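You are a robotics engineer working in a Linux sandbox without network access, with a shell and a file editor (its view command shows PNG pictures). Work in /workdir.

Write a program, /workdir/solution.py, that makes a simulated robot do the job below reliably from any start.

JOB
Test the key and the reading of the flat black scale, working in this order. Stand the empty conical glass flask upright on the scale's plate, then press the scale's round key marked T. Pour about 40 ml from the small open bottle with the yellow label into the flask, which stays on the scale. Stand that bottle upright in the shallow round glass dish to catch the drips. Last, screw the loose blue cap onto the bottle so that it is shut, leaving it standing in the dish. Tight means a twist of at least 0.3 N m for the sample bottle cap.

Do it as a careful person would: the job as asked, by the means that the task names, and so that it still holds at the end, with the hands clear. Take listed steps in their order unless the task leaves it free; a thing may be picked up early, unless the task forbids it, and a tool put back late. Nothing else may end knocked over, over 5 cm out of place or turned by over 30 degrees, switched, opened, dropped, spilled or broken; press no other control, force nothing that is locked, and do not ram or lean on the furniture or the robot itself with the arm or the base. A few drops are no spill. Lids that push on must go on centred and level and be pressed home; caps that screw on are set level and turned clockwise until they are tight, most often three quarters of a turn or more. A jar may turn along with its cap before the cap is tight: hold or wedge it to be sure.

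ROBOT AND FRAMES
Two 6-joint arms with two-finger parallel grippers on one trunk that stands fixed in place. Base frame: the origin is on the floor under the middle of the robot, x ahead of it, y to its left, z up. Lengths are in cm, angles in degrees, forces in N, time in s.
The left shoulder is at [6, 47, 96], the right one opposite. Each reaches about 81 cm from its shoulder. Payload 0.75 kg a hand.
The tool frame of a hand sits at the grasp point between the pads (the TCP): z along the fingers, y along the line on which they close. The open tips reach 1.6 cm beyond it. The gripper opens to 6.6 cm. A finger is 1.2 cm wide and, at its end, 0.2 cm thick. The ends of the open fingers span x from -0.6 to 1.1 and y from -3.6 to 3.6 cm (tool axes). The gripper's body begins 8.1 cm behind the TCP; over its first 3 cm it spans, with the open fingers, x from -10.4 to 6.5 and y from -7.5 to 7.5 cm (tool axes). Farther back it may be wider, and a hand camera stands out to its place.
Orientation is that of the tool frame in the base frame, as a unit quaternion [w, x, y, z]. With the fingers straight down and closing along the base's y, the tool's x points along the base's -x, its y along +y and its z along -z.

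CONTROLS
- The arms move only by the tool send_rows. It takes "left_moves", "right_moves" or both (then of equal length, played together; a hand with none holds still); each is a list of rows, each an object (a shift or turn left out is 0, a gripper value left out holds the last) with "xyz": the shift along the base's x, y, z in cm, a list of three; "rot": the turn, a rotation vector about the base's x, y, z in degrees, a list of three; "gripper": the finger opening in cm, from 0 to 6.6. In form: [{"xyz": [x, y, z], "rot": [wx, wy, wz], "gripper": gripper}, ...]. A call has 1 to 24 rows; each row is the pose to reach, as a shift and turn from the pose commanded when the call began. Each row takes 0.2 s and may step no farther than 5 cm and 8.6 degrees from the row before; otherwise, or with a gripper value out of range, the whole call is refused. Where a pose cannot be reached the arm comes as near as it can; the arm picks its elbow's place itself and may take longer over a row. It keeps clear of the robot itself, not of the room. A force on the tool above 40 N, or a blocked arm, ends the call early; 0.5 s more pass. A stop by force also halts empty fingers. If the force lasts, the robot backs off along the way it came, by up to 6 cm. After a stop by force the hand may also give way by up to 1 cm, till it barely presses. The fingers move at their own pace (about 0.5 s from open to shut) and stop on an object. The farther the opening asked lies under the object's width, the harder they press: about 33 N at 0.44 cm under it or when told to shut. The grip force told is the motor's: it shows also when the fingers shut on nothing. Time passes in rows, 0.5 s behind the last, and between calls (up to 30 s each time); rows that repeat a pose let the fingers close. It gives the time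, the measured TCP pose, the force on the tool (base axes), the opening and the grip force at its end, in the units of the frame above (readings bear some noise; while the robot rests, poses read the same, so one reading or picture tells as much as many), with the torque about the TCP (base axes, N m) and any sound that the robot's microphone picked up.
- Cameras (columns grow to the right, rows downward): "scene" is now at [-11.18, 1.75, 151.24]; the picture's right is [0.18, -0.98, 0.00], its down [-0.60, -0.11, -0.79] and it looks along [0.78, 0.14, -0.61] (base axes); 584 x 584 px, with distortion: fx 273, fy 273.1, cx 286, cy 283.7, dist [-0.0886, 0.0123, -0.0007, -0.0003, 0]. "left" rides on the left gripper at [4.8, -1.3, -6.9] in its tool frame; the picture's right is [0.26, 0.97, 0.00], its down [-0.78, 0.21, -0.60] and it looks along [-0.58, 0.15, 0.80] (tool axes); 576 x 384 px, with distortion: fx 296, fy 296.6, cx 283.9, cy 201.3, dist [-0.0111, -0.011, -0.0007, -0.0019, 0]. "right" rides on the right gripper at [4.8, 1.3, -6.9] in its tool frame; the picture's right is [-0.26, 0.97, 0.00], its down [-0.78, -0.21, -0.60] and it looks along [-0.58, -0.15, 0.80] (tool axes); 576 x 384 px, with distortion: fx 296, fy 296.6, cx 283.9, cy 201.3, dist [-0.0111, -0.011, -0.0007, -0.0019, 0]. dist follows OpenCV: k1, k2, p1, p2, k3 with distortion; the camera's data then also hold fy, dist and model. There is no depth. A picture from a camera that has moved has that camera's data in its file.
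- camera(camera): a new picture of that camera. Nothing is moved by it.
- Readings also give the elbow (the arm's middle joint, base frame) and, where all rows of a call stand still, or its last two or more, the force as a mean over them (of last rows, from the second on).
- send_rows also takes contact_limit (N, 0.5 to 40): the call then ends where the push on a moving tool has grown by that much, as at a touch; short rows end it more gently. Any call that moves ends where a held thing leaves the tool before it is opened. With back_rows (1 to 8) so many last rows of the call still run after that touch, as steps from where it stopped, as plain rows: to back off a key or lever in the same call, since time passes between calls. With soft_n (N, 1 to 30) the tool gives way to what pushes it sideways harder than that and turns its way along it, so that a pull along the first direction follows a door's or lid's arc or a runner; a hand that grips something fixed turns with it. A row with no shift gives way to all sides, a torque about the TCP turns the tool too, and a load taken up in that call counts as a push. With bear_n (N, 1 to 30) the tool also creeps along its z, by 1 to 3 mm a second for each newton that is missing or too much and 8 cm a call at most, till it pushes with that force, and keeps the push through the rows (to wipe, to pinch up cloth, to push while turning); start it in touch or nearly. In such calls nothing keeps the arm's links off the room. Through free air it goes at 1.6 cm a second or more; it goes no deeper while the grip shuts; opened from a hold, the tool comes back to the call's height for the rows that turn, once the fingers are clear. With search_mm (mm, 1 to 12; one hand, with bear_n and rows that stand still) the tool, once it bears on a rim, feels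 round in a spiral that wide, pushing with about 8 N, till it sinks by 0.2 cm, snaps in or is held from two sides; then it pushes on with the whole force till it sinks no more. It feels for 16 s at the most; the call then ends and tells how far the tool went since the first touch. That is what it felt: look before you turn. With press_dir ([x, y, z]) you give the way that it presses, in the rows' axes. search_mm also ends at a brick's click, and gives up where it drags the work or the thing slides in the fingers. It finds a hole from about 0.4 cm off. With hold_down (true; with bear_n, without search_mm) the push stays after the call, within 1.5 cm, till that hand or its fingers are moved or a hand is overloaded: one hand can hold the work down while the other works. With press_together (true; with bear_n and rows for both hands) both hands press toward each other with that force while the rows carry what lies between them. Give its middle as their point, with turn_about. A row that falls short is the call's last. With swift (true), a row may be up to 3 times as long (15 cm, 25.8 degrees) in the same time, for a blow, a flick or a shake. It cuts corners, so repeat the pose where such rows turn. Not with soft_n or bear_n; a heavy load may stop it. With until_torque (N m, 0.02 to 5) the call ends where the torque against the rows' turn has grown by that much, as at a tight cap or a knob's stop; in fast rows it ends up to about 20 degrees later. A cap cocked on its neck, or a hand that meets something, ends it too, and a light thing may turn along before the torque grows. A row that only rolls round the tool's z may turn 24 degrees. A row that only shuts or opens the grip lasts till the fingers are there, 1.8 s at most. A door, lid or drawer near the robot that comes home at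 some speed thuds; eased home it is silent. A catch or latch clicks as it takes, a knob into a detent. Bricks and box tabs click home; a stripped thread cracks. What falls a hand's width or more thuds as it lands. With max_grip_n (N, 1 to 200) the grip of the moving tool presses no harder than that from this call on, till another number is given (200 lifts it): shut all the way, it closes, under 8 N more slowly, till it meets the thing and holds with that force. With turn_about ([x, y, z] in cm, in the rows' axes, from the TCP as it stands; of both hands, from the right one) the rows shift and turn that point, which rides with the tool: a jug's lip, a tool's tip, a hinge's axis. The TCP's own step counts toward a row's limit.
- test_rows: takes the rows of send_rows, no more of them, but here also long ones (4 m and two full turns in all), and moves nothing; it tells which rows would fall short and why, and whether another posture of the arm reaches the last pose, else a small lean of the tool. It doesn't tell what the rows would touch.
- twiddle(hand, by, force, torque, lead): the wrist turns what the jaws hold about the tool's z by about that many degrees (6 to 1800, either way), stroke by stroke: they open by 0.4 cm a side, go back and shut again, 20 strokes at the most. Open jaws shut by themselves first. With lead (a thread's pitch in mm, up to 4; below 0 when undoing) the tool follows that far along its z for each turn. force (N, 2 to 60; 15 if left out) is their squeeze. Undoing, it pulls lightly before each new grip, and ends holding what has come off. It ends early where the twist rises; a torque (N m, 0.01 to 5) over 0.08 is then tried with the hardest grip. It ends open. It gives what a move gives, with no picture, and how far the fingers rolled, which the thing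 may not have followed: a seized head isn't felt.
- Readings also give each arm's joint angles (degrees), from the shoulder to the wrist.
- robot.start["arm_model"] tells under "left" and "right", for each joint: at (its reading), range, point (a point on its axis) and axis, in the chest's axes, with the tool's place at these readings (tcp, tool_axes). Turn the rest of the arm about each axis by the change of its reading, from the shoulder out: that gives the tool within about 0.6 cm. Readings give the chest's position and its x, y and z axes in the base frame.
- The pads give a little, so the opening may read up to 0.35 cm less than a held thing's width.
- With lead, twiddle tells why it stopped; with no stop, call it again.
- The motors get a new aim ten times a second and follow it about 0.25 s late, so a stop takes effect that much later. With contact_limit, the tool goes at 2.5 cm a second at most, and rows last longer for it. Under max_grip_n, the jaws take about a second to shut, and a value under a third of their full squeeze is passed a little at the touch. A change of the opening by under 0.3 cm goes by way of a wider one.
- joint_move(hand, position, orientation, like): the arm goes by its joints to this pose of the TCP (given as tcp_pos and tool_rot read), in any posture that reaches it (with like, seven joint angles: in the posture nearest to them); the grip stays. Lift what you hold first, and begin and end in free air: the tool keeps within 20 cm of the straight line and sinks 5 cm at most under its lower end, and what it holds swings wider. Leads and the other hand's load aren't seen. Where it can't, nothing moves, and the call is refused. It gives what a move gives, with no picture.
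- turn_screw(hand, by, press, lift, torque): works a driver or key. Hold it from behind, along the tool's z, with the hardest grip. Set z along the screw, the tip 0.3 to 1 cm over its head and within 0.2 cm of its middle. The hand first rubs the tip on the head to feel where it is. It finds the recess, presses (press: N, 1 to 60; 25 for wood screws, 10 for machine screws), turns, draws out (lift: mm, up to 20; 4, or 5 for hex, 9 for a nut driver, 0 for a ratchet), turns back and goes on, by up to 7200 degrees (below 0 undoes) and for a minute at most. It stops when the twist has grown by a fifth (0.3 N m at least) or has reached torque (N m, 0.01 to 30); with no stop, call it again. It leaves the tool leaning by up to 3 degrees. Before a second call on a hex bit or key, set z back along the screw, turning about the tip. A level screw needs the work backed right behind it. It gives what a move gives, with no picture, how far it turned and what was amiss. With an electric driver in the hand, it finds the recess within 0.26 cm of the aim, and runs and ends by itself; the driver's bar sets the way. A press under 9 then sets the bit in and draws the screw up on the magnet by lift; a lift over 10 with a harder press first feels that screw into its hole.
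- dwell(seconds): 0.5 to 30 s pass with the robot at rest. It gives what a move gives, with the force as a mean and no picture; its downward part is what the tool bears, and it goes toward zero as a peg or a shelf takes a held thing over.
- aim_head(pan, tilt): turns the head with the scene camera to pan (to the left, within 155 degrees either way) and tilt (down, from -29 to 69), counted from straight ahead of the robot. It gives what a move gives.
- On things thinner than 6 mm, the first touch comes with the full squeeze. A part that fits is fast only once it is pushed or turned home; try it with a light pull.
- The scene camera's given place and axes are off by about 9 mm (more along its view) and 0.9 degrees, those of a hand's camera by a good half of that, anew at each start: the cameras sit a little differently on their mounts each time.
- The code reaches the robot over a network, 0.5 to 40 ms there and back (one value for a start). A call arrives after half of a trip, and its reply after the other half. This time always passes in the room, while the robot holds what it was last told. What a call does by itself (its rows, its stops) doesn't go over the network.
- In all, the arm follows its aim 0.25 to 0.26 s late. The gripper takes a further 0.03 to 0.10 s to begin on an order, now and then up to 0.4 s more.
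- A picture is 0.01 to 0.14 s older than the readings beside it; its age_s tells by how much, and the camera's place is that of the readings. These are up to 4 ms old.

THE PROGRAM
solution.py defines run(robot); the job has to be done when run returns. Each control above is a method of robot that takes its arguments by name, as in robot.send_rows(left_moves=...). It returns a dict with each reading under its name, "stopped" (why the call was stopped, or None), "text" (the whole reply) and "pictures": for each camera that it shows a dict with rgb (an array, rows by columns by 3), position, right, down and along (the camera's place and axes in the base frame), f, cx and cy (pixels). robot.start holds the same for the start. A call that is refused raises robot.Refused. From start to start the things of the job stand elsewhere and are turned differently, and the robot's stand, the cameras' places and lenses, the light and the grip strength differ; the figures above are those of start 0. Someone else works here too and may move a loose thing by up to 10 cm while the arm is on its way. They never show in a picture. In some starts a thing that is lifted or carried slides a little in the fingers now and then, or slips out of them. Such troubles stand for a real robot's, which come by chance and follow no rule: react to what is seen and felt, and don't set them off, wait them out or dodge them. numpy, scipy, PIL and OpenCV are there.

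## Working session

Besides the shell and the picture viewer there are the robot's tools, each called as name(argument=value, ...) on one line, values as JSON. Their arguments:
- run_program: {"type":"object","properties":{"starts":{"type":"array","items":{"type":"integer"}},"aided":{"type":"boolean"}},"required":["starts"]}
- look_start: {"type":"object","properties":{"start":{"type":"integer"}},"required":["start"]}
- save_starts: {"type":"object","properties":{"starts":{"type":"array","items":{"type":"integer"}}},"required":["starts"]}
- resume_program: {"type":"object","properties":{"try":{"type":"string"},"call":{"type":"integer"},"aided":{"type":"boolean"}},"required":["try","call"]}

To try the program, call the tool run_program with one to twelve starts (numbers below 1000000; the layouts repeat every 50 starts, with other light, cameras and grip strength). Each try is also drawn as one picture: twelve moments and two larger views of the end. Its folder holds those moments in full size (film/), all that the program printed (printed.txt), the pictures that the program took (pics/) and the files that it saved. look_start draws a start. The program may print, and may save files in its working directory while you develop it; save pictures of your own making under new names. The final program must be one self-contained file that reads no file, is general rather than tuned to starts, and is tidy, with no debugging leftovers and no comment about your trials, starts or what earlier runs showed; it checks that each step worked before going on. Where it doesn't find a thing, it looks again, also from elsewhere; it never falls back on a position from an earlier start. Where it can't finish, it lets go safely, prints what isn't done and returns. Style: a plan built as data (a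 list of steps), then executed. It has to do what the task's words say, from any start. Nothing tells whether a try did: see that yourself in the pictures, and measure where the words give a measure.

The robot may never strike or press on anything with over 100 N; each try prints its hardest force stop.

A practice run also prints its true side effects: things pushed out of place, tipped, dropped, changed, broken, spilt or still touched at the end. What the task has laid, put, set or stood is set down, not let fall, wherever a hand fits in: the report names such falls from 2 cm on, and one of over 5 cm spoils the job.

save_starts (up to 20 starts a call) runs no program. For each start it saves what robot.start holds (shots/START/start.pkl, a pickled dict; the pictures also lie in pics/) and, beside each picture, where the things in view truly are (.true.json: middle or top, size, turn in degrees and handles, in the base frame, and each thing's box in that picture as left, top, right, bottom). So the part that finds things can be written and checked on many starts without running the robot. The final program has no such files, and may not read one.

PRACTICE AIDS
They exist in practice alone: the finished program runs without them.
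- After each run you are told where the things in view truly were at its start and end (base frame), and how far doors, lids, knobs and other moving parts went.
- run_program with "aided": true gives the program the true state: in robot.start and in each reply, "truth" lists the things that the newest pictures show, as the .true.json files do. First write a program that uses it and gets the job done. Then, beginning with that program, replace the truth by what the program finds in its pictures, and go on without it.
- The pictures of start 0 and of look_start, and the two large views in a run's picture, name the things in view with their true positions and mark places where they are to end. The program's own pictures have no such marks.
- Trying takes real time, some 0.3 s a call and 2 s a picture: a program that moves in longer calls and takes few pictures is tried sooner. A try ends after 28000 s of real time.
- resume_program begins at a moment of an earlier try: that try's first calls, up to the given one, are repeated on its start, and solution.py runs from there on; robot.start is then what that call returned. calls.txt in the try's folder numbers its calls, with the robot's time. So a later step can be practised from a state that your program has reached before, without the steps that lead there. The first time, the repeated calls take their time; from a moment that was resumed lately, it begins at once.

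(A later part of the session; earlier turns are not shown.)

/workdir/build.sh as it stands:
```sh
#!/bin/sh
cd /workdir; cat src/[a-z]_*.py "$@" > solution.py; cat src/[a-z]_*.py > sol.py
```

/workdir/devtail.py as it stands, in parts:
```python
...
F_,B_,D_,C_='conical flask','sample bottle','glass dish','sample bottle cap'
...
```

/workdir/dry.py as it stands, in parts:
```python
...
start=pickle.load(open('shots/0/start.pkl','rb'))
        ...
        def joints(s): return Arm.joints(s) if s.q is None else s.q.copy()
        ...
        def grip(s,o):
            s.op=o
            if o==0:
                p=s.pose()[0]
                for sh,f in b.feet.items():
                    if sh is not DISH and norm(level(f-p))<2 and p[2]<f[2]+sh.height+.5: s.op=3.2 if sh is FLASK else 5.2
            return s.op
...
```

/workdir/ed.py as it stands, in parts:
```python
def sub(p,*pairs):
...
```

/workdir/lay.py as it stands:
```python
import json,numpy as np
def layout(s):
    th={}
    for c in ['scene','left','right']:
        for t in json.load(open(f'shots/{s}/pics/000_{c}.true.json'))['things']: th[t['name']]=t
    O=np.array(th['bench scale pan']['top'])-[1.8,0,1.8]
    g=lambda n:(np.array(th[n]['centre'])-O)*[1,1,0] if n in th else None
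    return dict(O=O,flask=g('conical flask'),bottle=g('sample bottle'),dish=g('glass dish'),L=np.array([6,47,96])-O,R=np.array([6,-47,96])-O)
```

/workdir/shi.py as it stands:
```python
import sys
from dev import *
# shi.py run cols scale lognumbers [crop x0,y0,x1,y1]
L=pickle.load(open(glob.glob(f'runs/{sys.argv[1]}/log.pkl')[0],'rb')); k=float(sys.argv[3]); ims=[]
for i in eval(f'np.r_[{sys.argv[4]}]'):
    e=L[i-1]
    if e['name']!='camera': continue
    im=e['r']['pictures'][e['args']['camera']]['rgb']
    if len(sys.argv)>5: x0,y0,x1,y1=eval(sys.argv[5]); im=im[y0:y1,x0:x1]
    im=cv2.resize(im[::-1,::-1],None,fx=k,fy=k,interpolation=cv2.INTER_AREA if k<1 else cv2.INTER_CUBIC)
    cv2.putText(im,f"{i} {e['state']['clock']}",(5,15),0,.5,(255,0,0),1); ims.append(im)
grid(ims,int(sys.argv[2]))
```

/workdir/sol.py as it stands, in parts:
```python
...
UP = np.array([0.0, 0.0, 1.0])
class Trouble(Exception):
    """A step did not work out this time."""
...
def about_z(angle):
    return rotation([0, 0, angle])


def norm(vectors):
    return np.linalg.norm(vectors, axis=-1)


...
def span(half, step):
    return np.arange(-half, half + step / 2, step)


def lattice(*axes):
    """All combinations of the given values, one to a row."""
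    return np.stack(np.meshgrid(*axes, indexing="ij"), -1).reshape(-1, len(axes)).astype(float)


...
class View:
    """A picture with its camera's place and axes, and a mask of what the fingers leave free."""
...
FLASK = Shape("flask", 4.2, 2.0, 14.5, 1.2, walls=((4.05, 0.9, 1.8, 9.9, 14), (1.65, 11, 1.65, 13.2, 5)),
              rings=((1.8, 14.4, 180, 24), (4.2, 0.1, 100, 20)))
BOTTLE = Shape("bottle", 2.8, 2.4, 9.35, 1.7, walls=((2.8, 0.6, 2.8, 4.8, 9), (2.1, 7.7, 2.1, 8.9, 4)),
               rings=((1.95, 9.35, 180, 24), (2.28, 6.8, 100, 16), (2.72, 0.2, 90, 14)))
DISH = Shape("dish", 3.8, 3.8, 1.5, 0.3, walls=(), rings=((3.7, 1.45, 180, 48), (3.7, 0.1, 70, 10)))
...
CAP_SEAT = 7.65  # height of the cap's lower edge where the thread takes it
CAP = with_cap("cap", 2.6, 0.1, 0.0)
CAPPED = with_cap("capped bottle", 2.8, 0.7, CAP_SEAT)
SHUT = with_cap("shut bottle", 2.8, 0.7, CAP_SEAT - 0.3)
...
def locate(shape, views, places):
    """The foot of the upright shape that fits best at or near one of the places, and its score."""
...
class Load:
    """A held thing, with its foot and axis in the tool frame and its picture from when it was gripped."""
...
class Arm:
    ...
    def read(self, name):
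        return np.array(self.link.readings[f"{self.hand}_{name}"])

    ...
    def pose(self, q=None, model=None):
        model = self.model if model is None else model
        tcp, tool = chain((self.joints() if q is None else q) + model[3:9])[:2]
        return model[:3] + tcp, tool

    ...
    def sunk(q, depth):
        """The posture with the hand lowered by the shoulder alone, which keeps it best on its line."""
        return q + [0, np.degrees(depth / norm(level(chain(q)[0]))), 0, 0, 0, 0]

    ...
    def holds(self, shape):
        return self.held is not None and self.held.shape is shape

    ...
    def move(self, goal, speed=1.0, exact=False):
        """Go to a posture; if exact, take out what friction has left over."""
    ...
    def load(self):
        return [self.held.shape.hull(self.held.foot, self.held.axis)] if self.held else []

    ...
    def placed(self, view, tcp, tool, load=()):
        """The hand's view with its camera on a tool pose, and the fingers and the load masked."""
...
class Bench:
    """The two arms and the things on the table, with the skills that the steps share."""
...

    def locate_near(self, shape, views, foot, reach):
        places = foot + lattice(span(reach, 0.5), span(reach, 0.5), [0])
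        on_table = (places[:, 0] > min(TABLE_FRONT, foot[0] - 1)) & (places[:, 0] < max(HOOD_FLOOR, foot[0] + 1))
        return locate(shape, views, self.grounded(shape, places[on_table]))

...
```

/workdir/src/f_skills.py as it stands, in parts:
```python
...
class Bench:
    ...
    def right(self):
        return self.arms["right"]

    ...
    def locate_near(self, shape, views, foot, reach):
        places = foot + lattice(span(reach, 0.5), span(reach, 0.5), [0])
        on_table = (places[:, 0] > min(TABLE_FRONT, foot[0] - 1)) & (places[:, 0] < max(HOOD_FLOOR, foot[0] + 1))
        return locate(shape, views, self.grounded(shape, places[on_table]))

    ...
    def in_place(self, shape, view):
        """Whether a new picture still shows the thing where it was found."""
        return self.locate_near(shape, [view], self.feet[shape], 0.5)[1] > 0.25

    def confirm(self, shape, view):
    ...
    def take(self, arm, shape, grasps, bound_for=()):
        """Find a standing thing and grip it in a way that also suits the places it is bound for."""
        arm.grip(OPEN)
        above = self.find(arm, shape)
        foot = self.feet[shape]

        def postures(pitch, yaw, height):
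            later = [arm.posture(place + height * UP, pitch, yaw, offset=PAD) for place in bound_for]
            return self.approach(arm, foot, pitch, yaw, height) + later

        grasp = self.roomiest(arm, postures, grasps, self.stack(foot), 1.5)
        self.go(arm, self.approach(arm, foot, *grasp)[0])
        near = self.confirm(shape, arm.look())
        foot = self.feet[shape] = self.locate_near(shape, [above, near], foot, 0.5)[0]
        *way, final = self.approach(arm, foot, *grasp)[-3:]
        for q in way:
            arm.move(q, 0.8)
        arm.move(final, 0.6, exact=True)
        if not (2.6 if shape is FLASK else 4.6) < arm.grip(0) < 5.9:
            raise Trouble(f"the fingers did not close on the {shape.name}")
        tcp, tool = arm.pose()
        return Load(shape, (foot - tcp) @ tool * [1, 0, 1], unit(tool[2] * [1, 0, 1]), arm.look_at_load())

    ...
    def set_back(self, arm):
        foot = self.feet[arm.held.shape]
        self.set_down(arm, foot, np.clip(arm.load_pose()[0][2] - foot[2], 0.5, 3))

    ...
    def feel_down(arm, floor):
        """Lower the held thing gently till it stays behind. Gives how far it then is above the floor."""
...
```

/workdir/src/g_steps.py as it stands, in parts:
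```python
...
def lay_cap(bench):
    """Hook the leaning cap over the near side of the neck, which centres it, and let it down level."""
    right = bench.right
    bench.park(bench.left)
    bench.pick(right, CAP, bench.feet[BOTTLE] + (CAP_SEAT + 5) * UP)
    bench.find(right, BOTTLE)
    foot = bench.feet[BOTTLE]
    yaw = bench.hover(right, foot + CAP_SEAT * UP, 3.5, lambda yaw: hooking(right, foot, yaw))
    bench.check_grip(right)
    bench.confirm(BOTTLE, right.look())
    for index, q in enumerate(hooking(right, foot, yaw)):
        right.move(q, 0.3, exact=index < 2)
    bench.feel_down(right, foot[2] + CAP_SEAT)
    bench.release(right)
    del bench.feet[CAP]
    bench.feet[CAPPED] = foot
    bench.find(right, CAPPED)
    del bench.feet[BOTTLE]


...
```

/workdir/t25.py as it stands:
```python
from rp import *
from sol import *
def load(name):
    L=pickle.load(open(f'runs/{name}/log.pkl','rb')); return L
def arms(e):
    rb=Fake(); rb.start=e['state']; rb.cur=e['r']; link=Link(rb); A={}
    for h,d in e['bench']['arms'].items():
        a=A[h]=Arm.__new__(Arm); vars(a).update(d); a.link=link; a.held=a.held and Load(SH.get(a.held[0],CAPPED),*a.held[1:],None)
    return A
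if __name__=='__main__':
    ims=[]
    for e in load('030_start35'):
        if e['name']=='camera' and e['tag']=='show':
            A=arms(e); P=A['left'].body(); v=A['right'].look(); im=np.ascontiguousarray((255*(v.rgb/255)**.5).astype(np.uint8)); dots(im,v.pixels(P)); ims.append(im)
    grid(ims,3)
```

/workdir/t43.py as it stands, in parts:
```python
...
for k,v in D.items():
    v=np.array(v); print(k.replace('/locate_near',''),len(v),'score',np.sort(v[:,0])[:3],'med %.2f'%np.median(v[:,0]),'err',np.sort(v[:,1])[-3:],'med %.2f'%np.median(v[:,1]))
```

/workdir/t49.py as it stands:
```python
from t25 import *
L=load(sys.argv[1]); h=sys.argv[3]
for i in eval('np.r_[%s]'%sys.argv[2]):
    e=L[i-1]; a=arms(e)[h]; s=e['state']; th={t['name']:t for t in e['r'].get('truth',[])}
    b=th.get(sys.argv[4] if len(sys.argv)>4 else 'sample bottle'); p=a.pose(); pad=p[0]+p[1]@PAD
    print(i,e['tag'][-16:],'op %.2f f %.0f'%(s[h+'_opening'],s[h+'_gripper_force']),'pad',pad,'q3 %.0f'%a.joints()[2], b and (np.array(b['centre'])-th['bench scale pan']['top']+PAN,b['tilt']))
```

```bash
cd /workdir && python3 t49.py 042_start172 186:220 right "sample bottle cap" | cut -c1-150; python3 shi.py 042_start172 3 0.8 186,193,197,203,219,223; grep -h "held cap err" runs/04*_start*/notes.txt | awk '/rel \[ *-?0\./' | sed 's/.*err //; s/op.*//' | awk 'NR%2==0' | tr '\n' ';' | cut -c1-3000
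```

```text
186 ay_cap/pick/take op 6.60 f 0 pad [-16.42  -4.61   4.84] q3 60 (array([-16.5,  -5. ,   1.2]), 0)
187 p/pick/take/play op 6.60 f 0 pad [-16.39  -4.79   4.91] q3 60 (array([-16.5,  -5. ,   1.2]), 0)
188 p/pick/take/play op 6.60 f 0 pad [-16.68  -5.08   1.1 ] q3 61 (array([-16.5,  -5. ,   1.2]), 0)
189 p/pick/take/play op 6.60 f 0 pad [-16.43  -4.73   1.97] q3 59 (array([-16.5,  -5. ,   1.2]), 0)
190 p/pick/take/play op 6.60 f 0 pad [-16.57  -4.98   1.16] q3 61 (array([-16.5,  -5. ,   1.2]), 0)
191 p/pick/take/play op 6.60 f 0 pad [-16.59  -5.03   1.67] q3 61 (array([-16.5,  -5. ,   1.2]), 0)
192 p/pick/take/grip op 5.07 f 33 pad [-16.62  -5.03   2.12] q3 60 (array([-16.6,  -5. ,   1.7]), 0)
193 ake/look_at_load op 5.07 f 33 pad [-16.62  -5.03   2.12] q3 60 (array([-16.6,  -5. ,   1.7]), 0)
194 ay_cap/pick/play op 5.07 f 33 pad [-16.52  -4.94   3.63] q3 59 (array([-16.5,  -4.9,   3.2]), 1)
195 ay_cap/pick/play op 5.07 f 33 pad [-16.62  -5.06   5.44] q3 55 (array([-16.6,  -5. ,   5. ]), 0)
196 ay_cap/pick/play op 5.07 f 33 pad [-16.85  -5.27   4.94] q3 55 (array([-16.8,  -5.2,   4.5]), 1)
197 oad/look_at_load op 5.07 f 33 pad [-16.85  -5.27   4.94] q3 55 (array([-16.8,  -5.2,   4.5]), 1)
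198 /look_at/go/play op 5.07 f 33 pad [-16.81  -5.36   8.29] q3 56 (array([-16.8,  -5.3,   7.8]), 2)
199 /look_at/go/play op 5.07 f 33 pad [-16.74  -6.74   6.8 ] q3 58 (array([-16.7,  -6.7,   6.4]), 1)
200 /look_at/go/play op 5.07 f 34 pad [-19.66 -22.82  18.02] q3 88 (array([-19.6, -22.7,  17.7]), 5)
201 cap/find/look_at op 5.07 f 34 pad [-19.66 -22.82  18.02] q3 88 (array([-19.6, -22.7,  17.7]), 5)
202 ap/hover/go/play op 5.07 f 33 pad [ -9.49 -30.23  13.73] q3 83 (array([ -9.3, -30.2,  13.5]), 0)
203 oad/look_at_load op 5.07 f 33 pad [ -9.49 -30.23  13.73] q3 83 (array([ -9.3, -30.2,  13.5]), 0)
204 lay_cap op 5.07 f 33 pad [ -9.49 -30.23  13.73] q3 83 (array([ -9.3, -30.1,  13.5]), 0)
205 lay_cap/play op 5.07 f 33 pad [ -9.91 -30.51  13.56] q3 93 (array([ -9.7, -30.4,  13.3]), 9)
206 lay_cap/play op 5.07 f 32 pad [-10.69 -30.99  13.49] q3 104 (array([-10.4, -30.9,  13.3]), 18)
207 lay_cap/play op 5.07 f 32 pad [-10.7  -30.94  13.35] q3 104 (array([-10.4, -30.8,  13.1]), 18)
208 lay_cap/play op 5.07 f 33 pad [-10.5  -30.92  11.54] q3 107 (array([-10.2, -30.8,  11.3]), 18)
209 lay_cap/play op 5.07 f 33 pad [-10.55 -30.88  11.68] q3 107 (array([-10.2, -30.8,  11.5]), 18)
210 lay_cap/play op 5.07 f 33 pad [ -9.76 -30.53  11.88] q3 101 (array([ -9.5, -30.4,  11.6]), 15)
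211 lay_cap/play op 5.07 f 33 pad [ -9.32 -30.21  11.3 ] q3 88 (array([ -9.1, -30.2,  11. ]), 1)
212 p/feel_down/play op 5.07 f 33 pad [ -9.28 -30.19  11.28] q3 87 (array([ -9.1, -30.1,  11. ]), 1)
213 p/feel_down/play op 5.07 f 33 pad [ -9.13 -30.13  11.15] q3 87 (array([ -9. , -30.1,  10.9]), 3)
214 p/feel_down/play op 5.07 f 32 pad [ -9.18 -30.16  11.16] q3 87 (array([ -9. , -30.1,  10.9]), 3)
215 cap/release/play op 5.07 f 32 pad [ -9.24 -30.18  11.22] q3 87 (array([ -9. , -30.1,  10.9]), 3)
216 cap/release/grip op 6.56 f 0 pad [ -9.26 -30.17  11.24] q3 87 (array([ -8.9, -30. ,  10. ]), 30)
217 cap/release/play op 6.56 f 0 pad [ -9.75 -30.5   14.71] q3 87 (array([ -8.9, -30. ,  10. ]), 30)
218 /look_at/go/play op 6.56 f 0 pad [-15.59 -32.41  15.95] q3 98 (array([ -8.9, -30. ,  10. ]), 30)
219 cap/find/look_at op 6.56 f 0 pad [-15.59 -32.41  15.95] q3 98 (array([ -8.9, -30. ,  10. ]), 30)
[-0.06 -0.07 -0.08] tilt 0.33 0 ;[-0.05 -0.08 -0.12] tilt 0.17 0 ;[ 0.01 -0.1  -0.04] tilt 0.11 0 ;[-0.2   0.04 -0.15] tilt 0.38 0 ;[-0.06 -0.08 -0.15] tilt 0.26 1 ;[-0.15 -0.04  0.07] tilt 0.23 0 ;[-0.1   0.04 -0.13] tilt 0.13 1 ;[ 0.01  0.06 -0.05] tilt 0.16 0 ;[-0.1   0.02 -0.1 ] tilt 0.17 0 ;[-0.07 -0.03  0.08] tilt 0.55 1 ;[ 0.05 -0.03 -0.04] tilt 0.45 1 ;[-0.07  0.06 -0.35] tilt 0.20 0 ;[-0.07 -0.03 -0.06] tilt 1.17 0 ;[-0.14  0.01 -0.08] tilt 0.36 0 ;[-0.05 -0.11 -0.17] tilt 0.88 0 ;[ 0.01 -0.06  0.09] tilt 0.30 0 ;[-0.11 -0.   -0.33] tilt 1.22 2 ;[ 0.11  0.01 -0.02] tilt 0.20 0 ;[-0.01 -0.05  0.01] tilt 0.09 0 ;[ 0.07 -0.11  0.2 ] tilt 0.41 1 ;[ 0.   -0.03 -0.02] tilt 1.28 1 ;[ 0.06 -0.01  0.22] tilt 1.41 1 ;[-0.05  0.06 -0.36] tilt 0.09 0 ;[-0.   -0.05 -0.01] tilt 0.08 0 ;[-0.03 -0.01 -0.12] tilt 0.41 0 ;[-0.04 -0.03 -0.06] tilt 0.85 1 ;[-0.03 -0.04 -0.04] tilt 0.89 1 ;[-0.04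 -0.05 -0.04] tilt 0.27 0 ;[-0.07  0.   -0.08] tilt 0.41 1 ;[-0.    0.07 -0.05] tilt 1.06 1 ;[ 0.02  0.06 -0.11] tilt 0.24 0 ;[-0.18 -0.06 -0.33] tilt 0.77 3 ;[-0.1  -0.08 -0.04] tilt 0.25 0 ;[-0.07  0.03 -0.13] tilt 0.25 1 ;[-0.17 -0.07 -0.28] tilt 0.25 1 ;[ 0.01 -0.08 -0.06] tilt 0.82 1 ;[0.24 0.02 0.15] tilt 0.10 1 ;[-0.07  0.04 -0.64] tilt 0.07 0 ;[ 0.01 -0.08  0.04] tilt 0.18 1 ;
```

View /workdir/v/m.png

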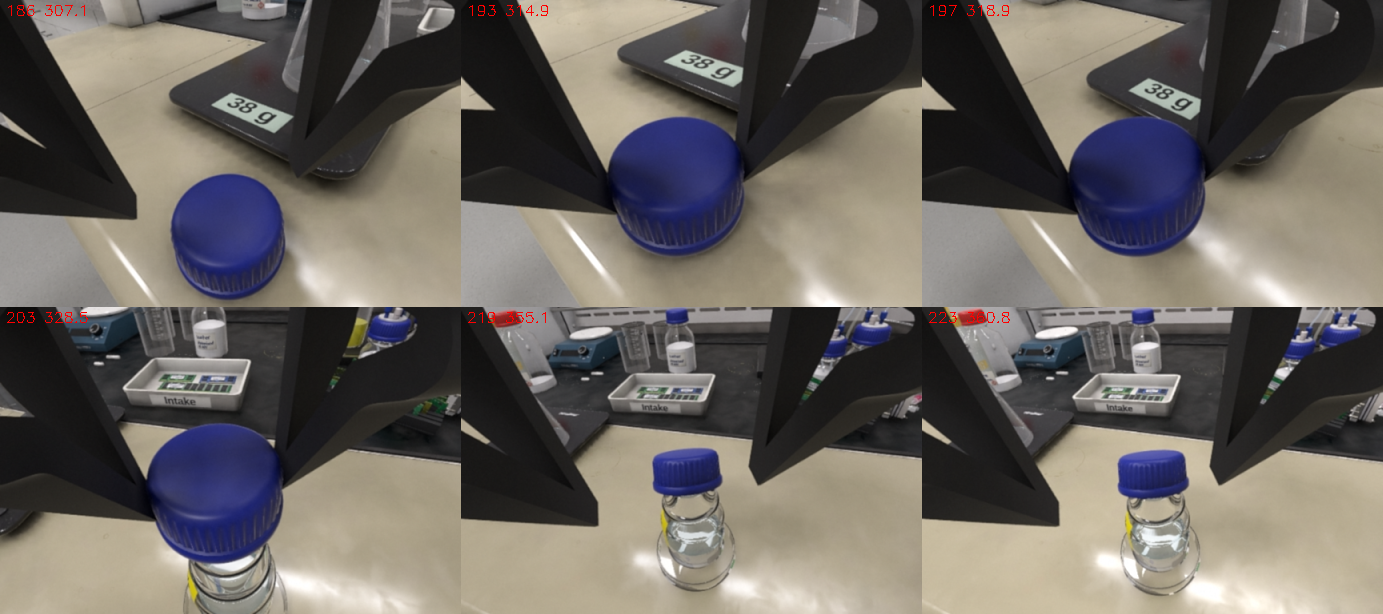

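```bash
cd /workdir && cat t49.py; cat > t50.py <<'E'
import sys,glob,pickle,numpy as np
import sol
from sol import *
np.set_printoptions(precision=2,suppress=True,linewidth=200)
for d in sorted(glob.glob('runs/04[0-9]_start*')+glob.glob('runs/03[89]_start*')):
    try: L=pickle.load(open(d+'/log.pkl','rb'))
    except Exception: continue
    out=[]
    for i,e in enumerate(L):
        if e['tag'].endswith('pick/take/grip') and e['name']=='send_rows':
            hand='left' if 'left_moves' in e['args'] else 'right'
            if e['args'][hand+'_moves'][0].get('gripper')!=0: continue
            n={'lay_cap':'sample bottle cap','pour':'sample bottle','stand_flask':'conical flask'}.get(e['tag'].split('/')[0])
            def tz(j):
                for t in L[j]['r'].get('truth',[]):
                    if t['name']==n: return t['centre'][2]
                return np.nan
            z=lambda j:L[j]['state'][hand+'_tcp_pos'][2]
            out.append('%s %.2f/%.1f'%(n[-3:] if n else n,z(i)-z(i-1),tz(i+1)-tz(i-1)))
    N=open(d+'/notes.txt').read().split('STEP lay_cap',1)[-1].split('STEP bring')[0].split('\n')
    dn=[l.split()[-1] for l in N if ' down ' in l]
    cf=[l.split(']')[1].split()[0] for l in N if 'lay_cap/confirm' in l]
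    er=[l.split('err')[1].split(']')[0].split()[-1] for l in N if 'held cap' in l]
    rm=[l.split('[')[1].split()[0] for l in N if 'room right' in l][:1]
    print(d[5:],*out,'| down',*dn,'conf',*cf,'zerr',er[:1],er[-1:],rm)
E
python3 t50.py
```

```text
from t25 import *
L=load(sys.argv[1]); h=sys.argv[3]
for i in eval('np.r_[%s]'%sys.argv[2]):
    e=L[i-1]; a=arms(e)[h]; s=e['state']; th={t['name']:t for t in e['r'].get('truth',[])}
    b=th.get(sys.argv[4] if len(sys.argv)>4 else 'sample bottle'); p=a.pose(); pad=p[0]+p[1]@PAD
    print(i,e['tag'][-16:],'op %.2f f %.0f'%(s[h+'_opening'],s[h+'_gripper_force']),'pad',pad,'q3 %.0f'%a.joints()[2], b and (np.array(b['centre'])-th['bench scale pan']['top']+PAN,b['tilt']))
038_start0 ask 0.04/0.1 tle 0.03/0.0 cap -0.03/0.1 | down ] conf 0.42 zerr ['0.02'] ['-0.14'] ['80.']
038_start55 ask -0.03/0.1 tle 0.03/0.0 cap 0.00/0.1 | down 1.2] conf 0.41 zerr ['0.'] ['-0.06'] ['70.']
038_start56 ask 0.01/0.1 tle -0.01/0.0 cap -0.04/0.1 | down 0.9] conf 0.33 zerr ['0.05'] ['0.1'] ['70.']
038_start66 ask 0.22/0.1 tle 0.01/0.0 cap -0.14/0.1 | down 0.9] conf 0.48 zerr ['0.01'] ['-0.11'] ['90.']
038_start69 ask 0.02/0.1 tle 0.00/0.0 cap -0.01/0.1 | down 0.9] conf 0.44 zerr ['0.01'] ['-0.19'] ['90.']
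038_start71 ask 0.01/0.1 tle 0.02/0.0 cap 0.04/0.1 | down 0.9] conf 0.43 zerr ['-0.07'] ['0.2'] ['90.']
038_start74 ask -0.01/0.1 tle -0.01/0.0 cap 0.03/0.1 | down 0.9] conf 0.46 zerr ['-0.09'] ['-0.08'] ['90.']
038_start75 ask -0.03/0.1 tle 0.08/0.0 cap -0.03/0.1 | down 0.9] conf 0.47 zerr ['-0.02'] ['0.01'] ['90.']
038_start80 ask 0.02/0.1 tle 0.00/0.0 cap 0.05/0.1 | down ] conf 0.45 zerr ['-0.09'] ['-0.2'] ['90.']
038_start85 ask 0.00/0.0 tle 0.00/0.0 cap -0.06/0.1 | down 0.9] conf 0.45 zerr ['-0.01'] ['-0.28'] ['90.']
038_start86 ask 0.05/0.1 tle -0.01/0.0 cap -0.01/0.1 | down 1.1] conf 0.48 zerr ['-0.04'] ['-0.13'] ['80.']
038_start87 ask 0.00/0.1 tle 0.00/0.0 cap 0.13/0.2 | down 0.9] conf 0.41 zerr ['-0.2'] ['-0.19'] ['60.']
039_start52 ask -0.02/0.1 tle -0.01/0.0 cap -0.05/0.1 | down 1.1] conf 0.46 zerr ['-0.04'] ['-0.04'] ['80.']
039_start53 ask -0.04/0.1 tle -0.01/0.0 | down ] conf zerr [] [] ['15.35']
039_start54 ask 0.00/0.1 tle -0.01/0.0 cap 0.04/0.1 | down 0.8] conf 0.49 zerr ['-0.12'] ['-0.18'] ['90.']
039_start56 ask 0.03/0.1 tle -0.04/0.0 cap -0.03/0.1 | down 0.9] conf 0.35 zerr ['-0.05'] ['0.03'] ['70.']
039_start57 ask 0.16/0.1 tle -0.01/0.0 cap -0.02/0.1 | down 1.1] conf 0.46 zerr ['-0.04'] ['-0.03'] ['13.5']
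039_start58 ask 0.05/0.1 tle 0.02/0.0 cap -0.01/0.1 | down ] conf 0.43 zerr ['0.04'] ['-0.16'] ['8.5']
039_start59 ask -0.01/0.1 tle 0.00/0.0 cap -0.01/0.1 | down 0.9] conf 0.46 zerr ['-0.04'] ['-0.2'] ['90.']
039_start60 ask 0.01/0.0 tle 0.00/0.0 cap 0.17/0.2 | down 1.1] conf 0.46 zerr ['-0.15'] ['-0.3'] ['90.']
039_start61 ask 0.00/0.0 tle 0.00/0.0 cap -0.02/0.1 | down 1.1] conf 0.47 zerr ['-0.01'] ['0.01'] ['90.']
039_start62 ask 0.05/0.1 tle 0.04/0.0 cap -0.05/0.1 | down 1.2] conf 0.43 zerr ['0.01'] ['0.03'] ['80.']
039_start69 ask 0.00/0.1 tle -0.04/0.0 cap -0.05/0.1 | down 1.1] conf 0.42 zerr ['-0.02'] ['-0.25'] ['90.']
039_start89 ask 0.12/0.2 tle 0.00/0.0 cap -0.05/0.1 | down 0.9] conf 0.48 zerr ['0.'] ['-0.13'] ['90.']
040_start63 ask -0.02/0.0 tle 0.00/0.0 cap 0.17/0.2 | down -0.02 conf 0.48 zerr ['-0.14'] ['-0.08'] ['90.']
040_start64 ask 0.01/0.1 tle 0.02/0.0 cap 0.01/0.1 | down -0.10 conf 0.40 zerr ['-0.08'] ['-0.12'] ['90.']
040_start67 ask -0.01/0.1 tle 0.11/0.1 cap 0.09/0.1 | down 0.00 conf 0.42 zerr ['-0.05'] ['-0.04'] ['80.']
040_start72 ask -0.06/0.1 tle -0.03/0.0 cap -0.04/0.1 | down -0.11 conf 0.53 zerr ['-0.03'] ['-0.15'] ['80.']
040_start73 ask 0.02/0.1 tle 0.08/0.0 cap -0.04/0.1 | down 0.00 conf 0.45 zerr ['-0.03'] ['-0.1'] ['90.']
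040_start77 ask 0.04/0.1 tle 0.02/0.0 cap 0.01/0.1 | down 0.13 conf 0.41 zerr ['-0.06'] ['0.07'] ['70.']
040_start78 ask 0.01/0.1 tle 0.00/0.0 cap 0.00/0.1 | down -0.07 conf 0.44 zerr ['-0.01'] ['-0.13'] ['90.']
040_start81 ask -0.02/0.1 tle 0.00/0.0 cap -0.14/0.1 | down -0.09 conf 0.46 zerr ['-0.05'] ['-0.1'] ['80.']
040_start82 ask 0.07/0.1 tle -0.01/0.0 cap -0.01/0.1 | down 0.06 conf 0.39 zerr ['-0.05'] ['0.08'] ['80.']
040_start83 ask 0.03/0.1 tle 0.02/0.0 cap 0.05/0.1 | down 0.01 conf 0.37 zerr ['-0.01'] ['-0.04'] ['80.']
040_start84 ask 0.04/0.1 tle 0.01/0.0 tle 0.14/0.1 tle 0.07/0.0 cap 0.01/0.1 | down -0.27 conf 0.43 zerr ['0.04'] ['-0.35'] ['90.']
040_start88 ask 0.00/0.1 tle 0.02/0.0 cap -0.09/0.1 | down -0.03 conf 0.48 zerr ['0.05'] ['-0.06'] ['90.']
041_start101 ask 0.00/0.1 tle 0.00/0.0 cap -0.05/0.1 | down -0.05 conf 0.43 zerr ['-0.02'] ['-0.08'] ['90.']
041_start103 ask -0.02/0.1 tle 0.01/0.0 cap 0.12/0.1 | down -0.08 conf 0.44 zerr ['-0.12'] ['-0.17'] ['90.']
041_start106 ask 0.00/0.1 tle 0.00/0.0 cap 0.02/0.1 | down 0.37 conf 0.36 zerr ['-0.05'] ['0.09'] ['70.']
041_start109 ask 0.02/0.1 tle 0.00/0.0 cap 0.03/0.1 | down -0.30 conf 0.44 zerr ['-0.03'] ['-0.33'] ['90.']
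041_start113 ask 0.02/0.1 tle -0.02/0.0 cap 0.00/0.1 | down 0.04 conf 0.46 zerr ['-0.02'] ['-0.02'] ['90.']
041_start118 ask 0.01/0.1 tle 0.00/0.0 cap -0.02/0.1 | down 0.05 conf 0.41 zerr ['-0.02'] ['0.01'] ['13.5']
041_start121 ask 0.01/0.1 tle 0.00/0.0 cap 0.01/0.1 | down 0.22 conf 0.43 zerr ['0.03'] ['0.2'] ['90.']
041_start63 ask 0.00/0.1 tle 0.02/0.0 cap -0.01/0.1 | down 0.06 conf 0.49 zerr ['-0.02'] ['-0.02'] ['90.']
041_start83 ask 0.06/0.1 tle 0.03/0.0 cap -0.10/0.1 | down 0.30 conf 0.37 zerr ['-0.02'] ['0.22'] ['80.']
041_start84 ask 0.03/0.1 ask -0.10/0.1 tle -0.01/0.0 cap -0.09/0.1 | down -0.28 conf 0.46 zerr ['-0.02'] ['-0.36'] ['90.']
042_start150 ask 0.02/0.1 tle 0.02/0.0 cap -0.05/0.1 | down -0.06 conf 0.43 zerr ['-0.04'] ['-0.01'] ['80.']
042_start152 ask 0.02/0.1 tle 0.01/0.0 tle 0.00/0.0 cap 0.01/0.1 | down -0.06 conf 0.39 zerr ['-0.07'] ['-0.12'] ['80.']
042_start155 ask 0.01/0.1 tle 0.00/0.0 cap -0.08/0.1 | down -0.04 conf 0.23 0.24 0.25 zerr ['-0.05'] ['-0.08'] ['70.']
042_start157 ask -0.03/0.1 tle 0.03/0.0 cap 0.03/0.1 | down -0.03 conf 0.45 zerr ['-0.05'] ['-0.11'] ['13.5']
042_start160 ask 0.06/0.0 ask -0.04/0.1 tle 0.00/0.0 cap 0.17/0.2 | down -0.21 conf 0.47 zerr ['-0.17'] ['-0.33'] ['90.']
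042_start161 ask 0.01/0.0 tle -0.01/0.0 cap -0.01/0.1 | down 0.04 conf 0.44 zerr ['0.01'] ['-0.04'] ['90.']
042_start164 ask 0.00/0.1 tle -0.02/0.0 cap 0.03/0.1 | down -0.13 conf 0.45 zerr ['-0.11'] ['-0.13'] ['90.']
042_start166 ask -0.03/0.0 tle 0.00/0.0 cap 0.30/0.3 | down -0.25 conf 0.49 zerr ['-0.28'] ['-0.38'] ['90.']
042_start167 ask -0.05/0.1 tle 0.05/0.0 cap -0.02/0.1 | down 0.03 conf 0.50 zerr ['-0.05'] ['-0.01'] ['80.']
042_start170 ask 0.01/0.1 tle 0.01/0.0 cap -0.09/0.1 | down 0.20 conf 0.38 zerr ['-0.05'] ['0.1'] ['80.']
042_start172 ask -0.01/0.0 tle 0.00/0.0 cap 0.46/0.5 | down 0.98 conf 0.45 zerr ['-0.43'] ['-0.64'] ['80.']
042_start83 ask -0.02/0.1 tle -0.02/0.0 cap 0.08/0.1 | down 0.09 conf 0.38 zerr ['-0.12'] ['0.04'] ['80.']
```

```bash
cd /workdir && cat t25.py; cat > t51.py <<'E'
from t25 import *
import collections
res=collections.defaultdict(lambda:([],[]))
rng=np.random.default_rng(0)
SH={s.name:s for s in (FLASK,BOTTLE,DISH,CAP,CAPPED,SHUT)}
for d in sorted(glob.glob('runs/04[12]_start*')):
    L=load(d[5:]); N=open(d+'/notes.txt').read().split('\n')
    for l in N:
        if '/confirm/' in l or '/in_place/' in l:
            i=int(l.split()[0]); e=L[i-1]
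            if e['name']!='camera': continue
            tag=l.split()[3].replace('/in_place','').replace('/locate_near',''); name=l.split('locate_near ')[1].split(' [')[0]
            h=e['args']['camera']; a=arms(e)[h]
            hd=e['bench']['arms'][h]['held']
            a.held=Load(SH[hd[0]],hd[1],hd[2],None) if hd else None
            v=a.placed(View(e['r']['pictures'][h]),*a.pose(),a.load())
            foot=e['bench']['feet'][name]
            sc=lambda f:locate(SH[name],[v],f+lattice(span(.5,.5),span(.5,.5),[0]))[1]
            res[tag,name][0].append(sc(foot))
            for k in range(4):
                res[tag,name][1].append(sc(foot+about_z(rng.uniform(0,360))[:,0]*rng.uniform(3,7)))
for k,(p,n) in res.items(): print(k,len(p),'there',np.percentile(p,[0,5,50]),'absent',np.percentile(n,[50,90,97,100]))
E
python3 t51.py
```

```text
from rp import *
from sol import *
def load(name):
    L=pickle.load(open(f'runs/{name}/log.pkl','rb')); return L
def arms(e):
    rb=Fake(); rb.start=e['state']; rb.cur=e['r']; link=Link(rb); A={}
    for h,d in e['bench']['arms'].items():
        a=A[h]=Arm.__new__(Arm); vars(a).update(d); a.link=link; a.held=a.held and Load(SH.get(a.held[0],CAPPED),*a.held[1:],None)
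    return A
if __name__=='__main__':
    ims=[]
    for e in load('030_start35'):
        if e['name']=='camera' and e['tag']=='show':
            A=arms(e); P=A['left'].body(); v=A['right'].look(); im=np.ascontiguousarray((255*(v.rgb/255)**.5).astype(np.uint8)); dots(im,v.pixels(P)); ims.append(im)
    grid(ims,3)
('stand_flask/pick/take/confirm', 'flask') 25 there [0.04 0.47 0.54] absent [0.08 0.16 0.25 0.27]
('pour/pick/take/confirm', 'bottle') 23 there [0.34 0.36 0.46] absent [0.09 0.16 0.2  0.24]
('pour/confirm', 'flask') 66 there [0.44 0.48 0.52] absent [0.06 0.19 0.25 0.31]
('lay_cap/pick/take/confirm', 'cap') 22 there [0.41 0.42 0.5 ] absent [0.05 0.09 0.1  0.13]
('lay_cap/confirm', 'bottle') 24 there [0.23 0.24 0.44] absent [0.08 0.15 0.16 0.18]
('bring_near/slide/take/confirm', 'capped bottle') 8 there [0.35 0.39 0.46] absent [0.05 0.11 0.14 0.14]
('tighten/take/confirm', 'capped bottle') 42 there [0.47 0.49 0.52] absent [0.06 0.12 0.14 0.26]
('put_back/slide/take/confirm', 'shut bottle') 8 there [0.46 0.46 0.48] absent [0.05 0.07 0.08 0.1 ]
('look_over/confirm', 'flask') 21 there [0.51 0.53 0.57] absent [0.09 0.25 0.29 0.3 ]
('press_key', 'flask') 12 there [0.52 0.52 0.56] absent [0.08 0.25 0.3  0.37]
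```

```bash
cd /workdir && python3 - <<'E'
from ed import sub
sub('src/f_skills.py',
('''        """Whether a new picture still shows the thing where it was found."""
        return self.locate_near(shape, [view], self.feet[shape], 0.5)[1] > 0.25
''','''        """Whether a new picture still shows the thing where it was found; a held cap hides much of it."""
        least = 0.37 if shape is FLASK else 0.19 if self.right.holds(CAP) else 0.26
        return self.locate_near(shape, [view], self.feet[shape], 0.5)[1] > least
'''),
('''        if not (2.6 if shape is FLASK else 4.6) < arm.grip(0) < 5.9:
            raise Trouble(f"the fingers did not close on the {shape.name}")
        tcp, tool = arm.pose()
''','''        height = arm.pose()[0][2]
        if not (2.6 if shape is FLASK else 4.6) < arm.grip(0) < 5.9:
            raise Trouble(f"the fingers did not close on the {shape.name}")
        tcp, tool = arm.pose()
        foot = foot + max(tcp[2] - height, 0) * UP  # the soft arm may creep up with it
'''))
sub('src/g_steps.py',
('''    bench.feel_down(right, foot[2] + CAP_SEAT)
''','''    if bench.feel_down(right, foot[2] + CAP_SEAT) > 0.7:
        right.move(right.sunk(right.joints(), -3), 0.5)
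        bench.set_back(right)
        raise Trouble("the cap has not gone over the neck")
'''))
E
cat dry.py | head -80
```

```text
"""kinematic dry run over the seen layouts: perfect arm, perfect sight"""
from rp import *
from lay import layout
import sol,traceback
from sol import *
start=pickle.load(open('shots/0/start.pkl','rb'))
_dash=sol.dash
def dry(s,seed=0,verbose=False):
    l=layout(s); rng=np.random.default_rng(seed*100+s); l['cap']=np.array([-16.5,-5,0]); what=''
    if os.environ.get('MIX'):
        l['O']=layout(int(rng.integers(40)))['O']; what=str(l['O'][:2])
    if os.environ.get('MOVE'):
        RAD=dict(flask=4.2,bottle=2.8,dish=3.8,cap=2.6)
        while True:
            k=rng.choice(list(RAD)); p=l[k]+about_z(rng.uniform(0,360))[0]*rng.uniform(4,10)
            if -21+RAD[k]<p[0]<9.5-RAD[k] and norm(np.maximum(abs(p[:2])-SCALE_HALF,0))>RAD[k]+1 and all(norm(p-l[j])>RAD[j]+RAD[k]+1.5 for j in RAD if j!=k): break
        l[k]=p; what+=' %s %s'%(k,p[:2].round(1))
    what+=' b%s d%s'%(l['bottle'][:2].round(1),l['dish'][:2].round(1)); out=[]; S=dict(n=0,rows=0,minroom=(9,),q3=99,q5=99,low=(9,))
    rb=Fake(); rb.start=dict(start); rb.camera=lambda camera:dict(pictures=start['pictures']); rb.dwell=lambda seconds:{}
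    b=Bench(rb); sol.note=lambda *a,**k: out.append(' '.join('%.1f'%x if isinstance(x,float) else str(x) for x in a)) if a[0] in os.environ.get('N','spot,TROUBLE').split(',') or a[0]=='room' and 0<a[3]<0.8 else None
    class A(Arm):
        q=None; op=6.6; floor=None
        def joints(s): return Arm.joints(s) if s.q is None else s.q.copy()
        def read(s,n): return s.op if n=='opening' else Arm.read(s,n)
        def grip(s,o):
            s.op=o
            if o==0:
                p=s.pose()[0]
                for sh,f in b.feet.items():
                    if sh is not DISH and norm(level(f-p))<2 and p[2]<f[2]+sh.height+.5: s.op=3.2 if sh is FLASK else 5.2
            return s.op
        def torques(s): return np.array([0,0,0,0,0,-.6*(b.cap_turn>300)])
        def look(s): return None
        def look_at_load(s): return None
        def send(s,rows,**k): return dict(stopped=None)
        def glide(s,goal,speed=1,**k):
            Arm.glide(s,goal,speed); S['n']+=1; tag=[f.name for f in traceback.extract_stack() if f.filename.endswith('sol.py')]
            for q in np.linspace(s.joints(),goal,6):
                S['q3']=min(S['q3'],q[2]); S['q5']=min(S['q5'],q[4]); S['w']=(tag[:3],q.round()) if q[4]==S['q5'] else S.get('w'); S['low']=min(S['low'],(round(s.body(q)[:len(HAND_BODY),2].min(),1),tag[0]))
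                if 'go' in tag or 'turn_cap' in tag or tag[:2]==['tighten','release']: S['minroom']=min(S['minroom'],(round(b.room(s,q,() if 'go' in tag else (CAPPED,DISH)),1),*tag[:2],str(q.round())))
                if s.holds(BOTTLE) and 'tip' not in tag and tilt_of(s.load_pose(q)[1])>64.5 and tag[0]!="pour": out.append('TILT'+str(tag))
            s.q=np.array(goal,float); return dict(stopped=None,heard='click')
    for h in('left','right'):
        a=b.arms[h]=A(b.link,h,l['O'],0); a.model[3:9]+=rng.normal(0,[.7,.3,.3,2,2,2])*(seed>0)
        for height,pitch,yaw,roll in SCALE_VIEWS: a.move(a.viewpoint(np.array([-5,0,SCALE_TOP]),height,pitch,-a.side*yaw,-a.side*roll))
        list(b.sweep(a))
    b.feet={FLASK:l['flask'],BOTTLE:l['bottle'],DISH:l['dish'],CAP:np.array([-16.5,-5,0])}
    if l['flask'] is None or l['bottle'] is None: return print(s,'n/a')
    b.locate_near=lambda shape,views,foot,reach:(b.grounded(shape,foot[None])[0],.5)
    def fd(arm,floor): arm.move(arm.sunk(arm.joints(),arm.load_pose()[0][2]-floor)); return 0
    b.feel_down=fd; Load.follow=lambda s,v:(0,0); S['m']=0
    def rd(v):
        if b.right.holds(BOTTLE): S['m']=max(S['m'],int((tilt_of(b.right.load_pose()[1])-68)*3.1))
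        return S['m']
    sol.read_display=lambda v:S['m']; sol.dash=lambda a,m,t:(_dash(a,m,t),S.update(m=int((t-73.6)*3.2)),[out.append('lip %s'%(lip_of(*a.load_pose(q))-m).round(1)) for q in np.linspace(a.joints(),pouring(a,m,t,a.joints(),[3,4,5]),3) if t>82 and 'lip' in os.environ.get('N','')]); sol.print=lambda *a:None
    try:
        for _,st,*ar in PLAN[5:]: st(b,*ar)
    except Exception as e: out.append('FAIL '+'/'.join(f.name for f in traceback.extract_tb(e.__traceback__)[1:])+' '+str(e))
    if out or S['q5']<12 or S['q3']<30 or S['minroom'][0]<.5: print(s,what,'q3 %.0f q5 %.0f'%(S['q3'],S['q5']),*S['minroom'][:3],S['w'] if S['q5']<12 else '','|',' | '.join(out).replace('np.float64',''),flush=True)
if __name__=='__main__':
    from multiprocessing import Pool
    seed=int(sys.argv[2]) if len(sys.argv)>2 else 0
    with Pool(8) as p: p.starmap(dry,[(s,seed) for s in eval(f'np.r_[{sys.argv[1]}]')])
```

```bash
cd /workdir && cat > force.py <<'E'

_hooking=hooking
FORCED=[0]
def hooking(arm,foot,yaw):
    on=STATE.get('force') and not any('not gone over' in n or 'capped bottle' in n for n in NOTES)
    return _hooking(arm,foot+(np.array([0.9,0.5,0.8]) if on else 0),yaw)
_run2=run
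def run(robot):
    b=[t for t in robot.start.get('truth',[]) if t['name']==B_]
    FORCED[0]=bool(b) and norm(np.subtract(b[0]['centre'][:2],[59.8,-20.8]))<.3
    _run2(robot)
_binit2=Bench.__init__
def _bench2(self,*a): _binit2(self,*a); STATE['force']=FORCED[0]
Bench.__init__=_bench2
E
./build.sh devtail.py force.py && N=TROUBLE python3 dry.py 0:8 1 2>&1 | tail -5
```

```text
(no output)
```

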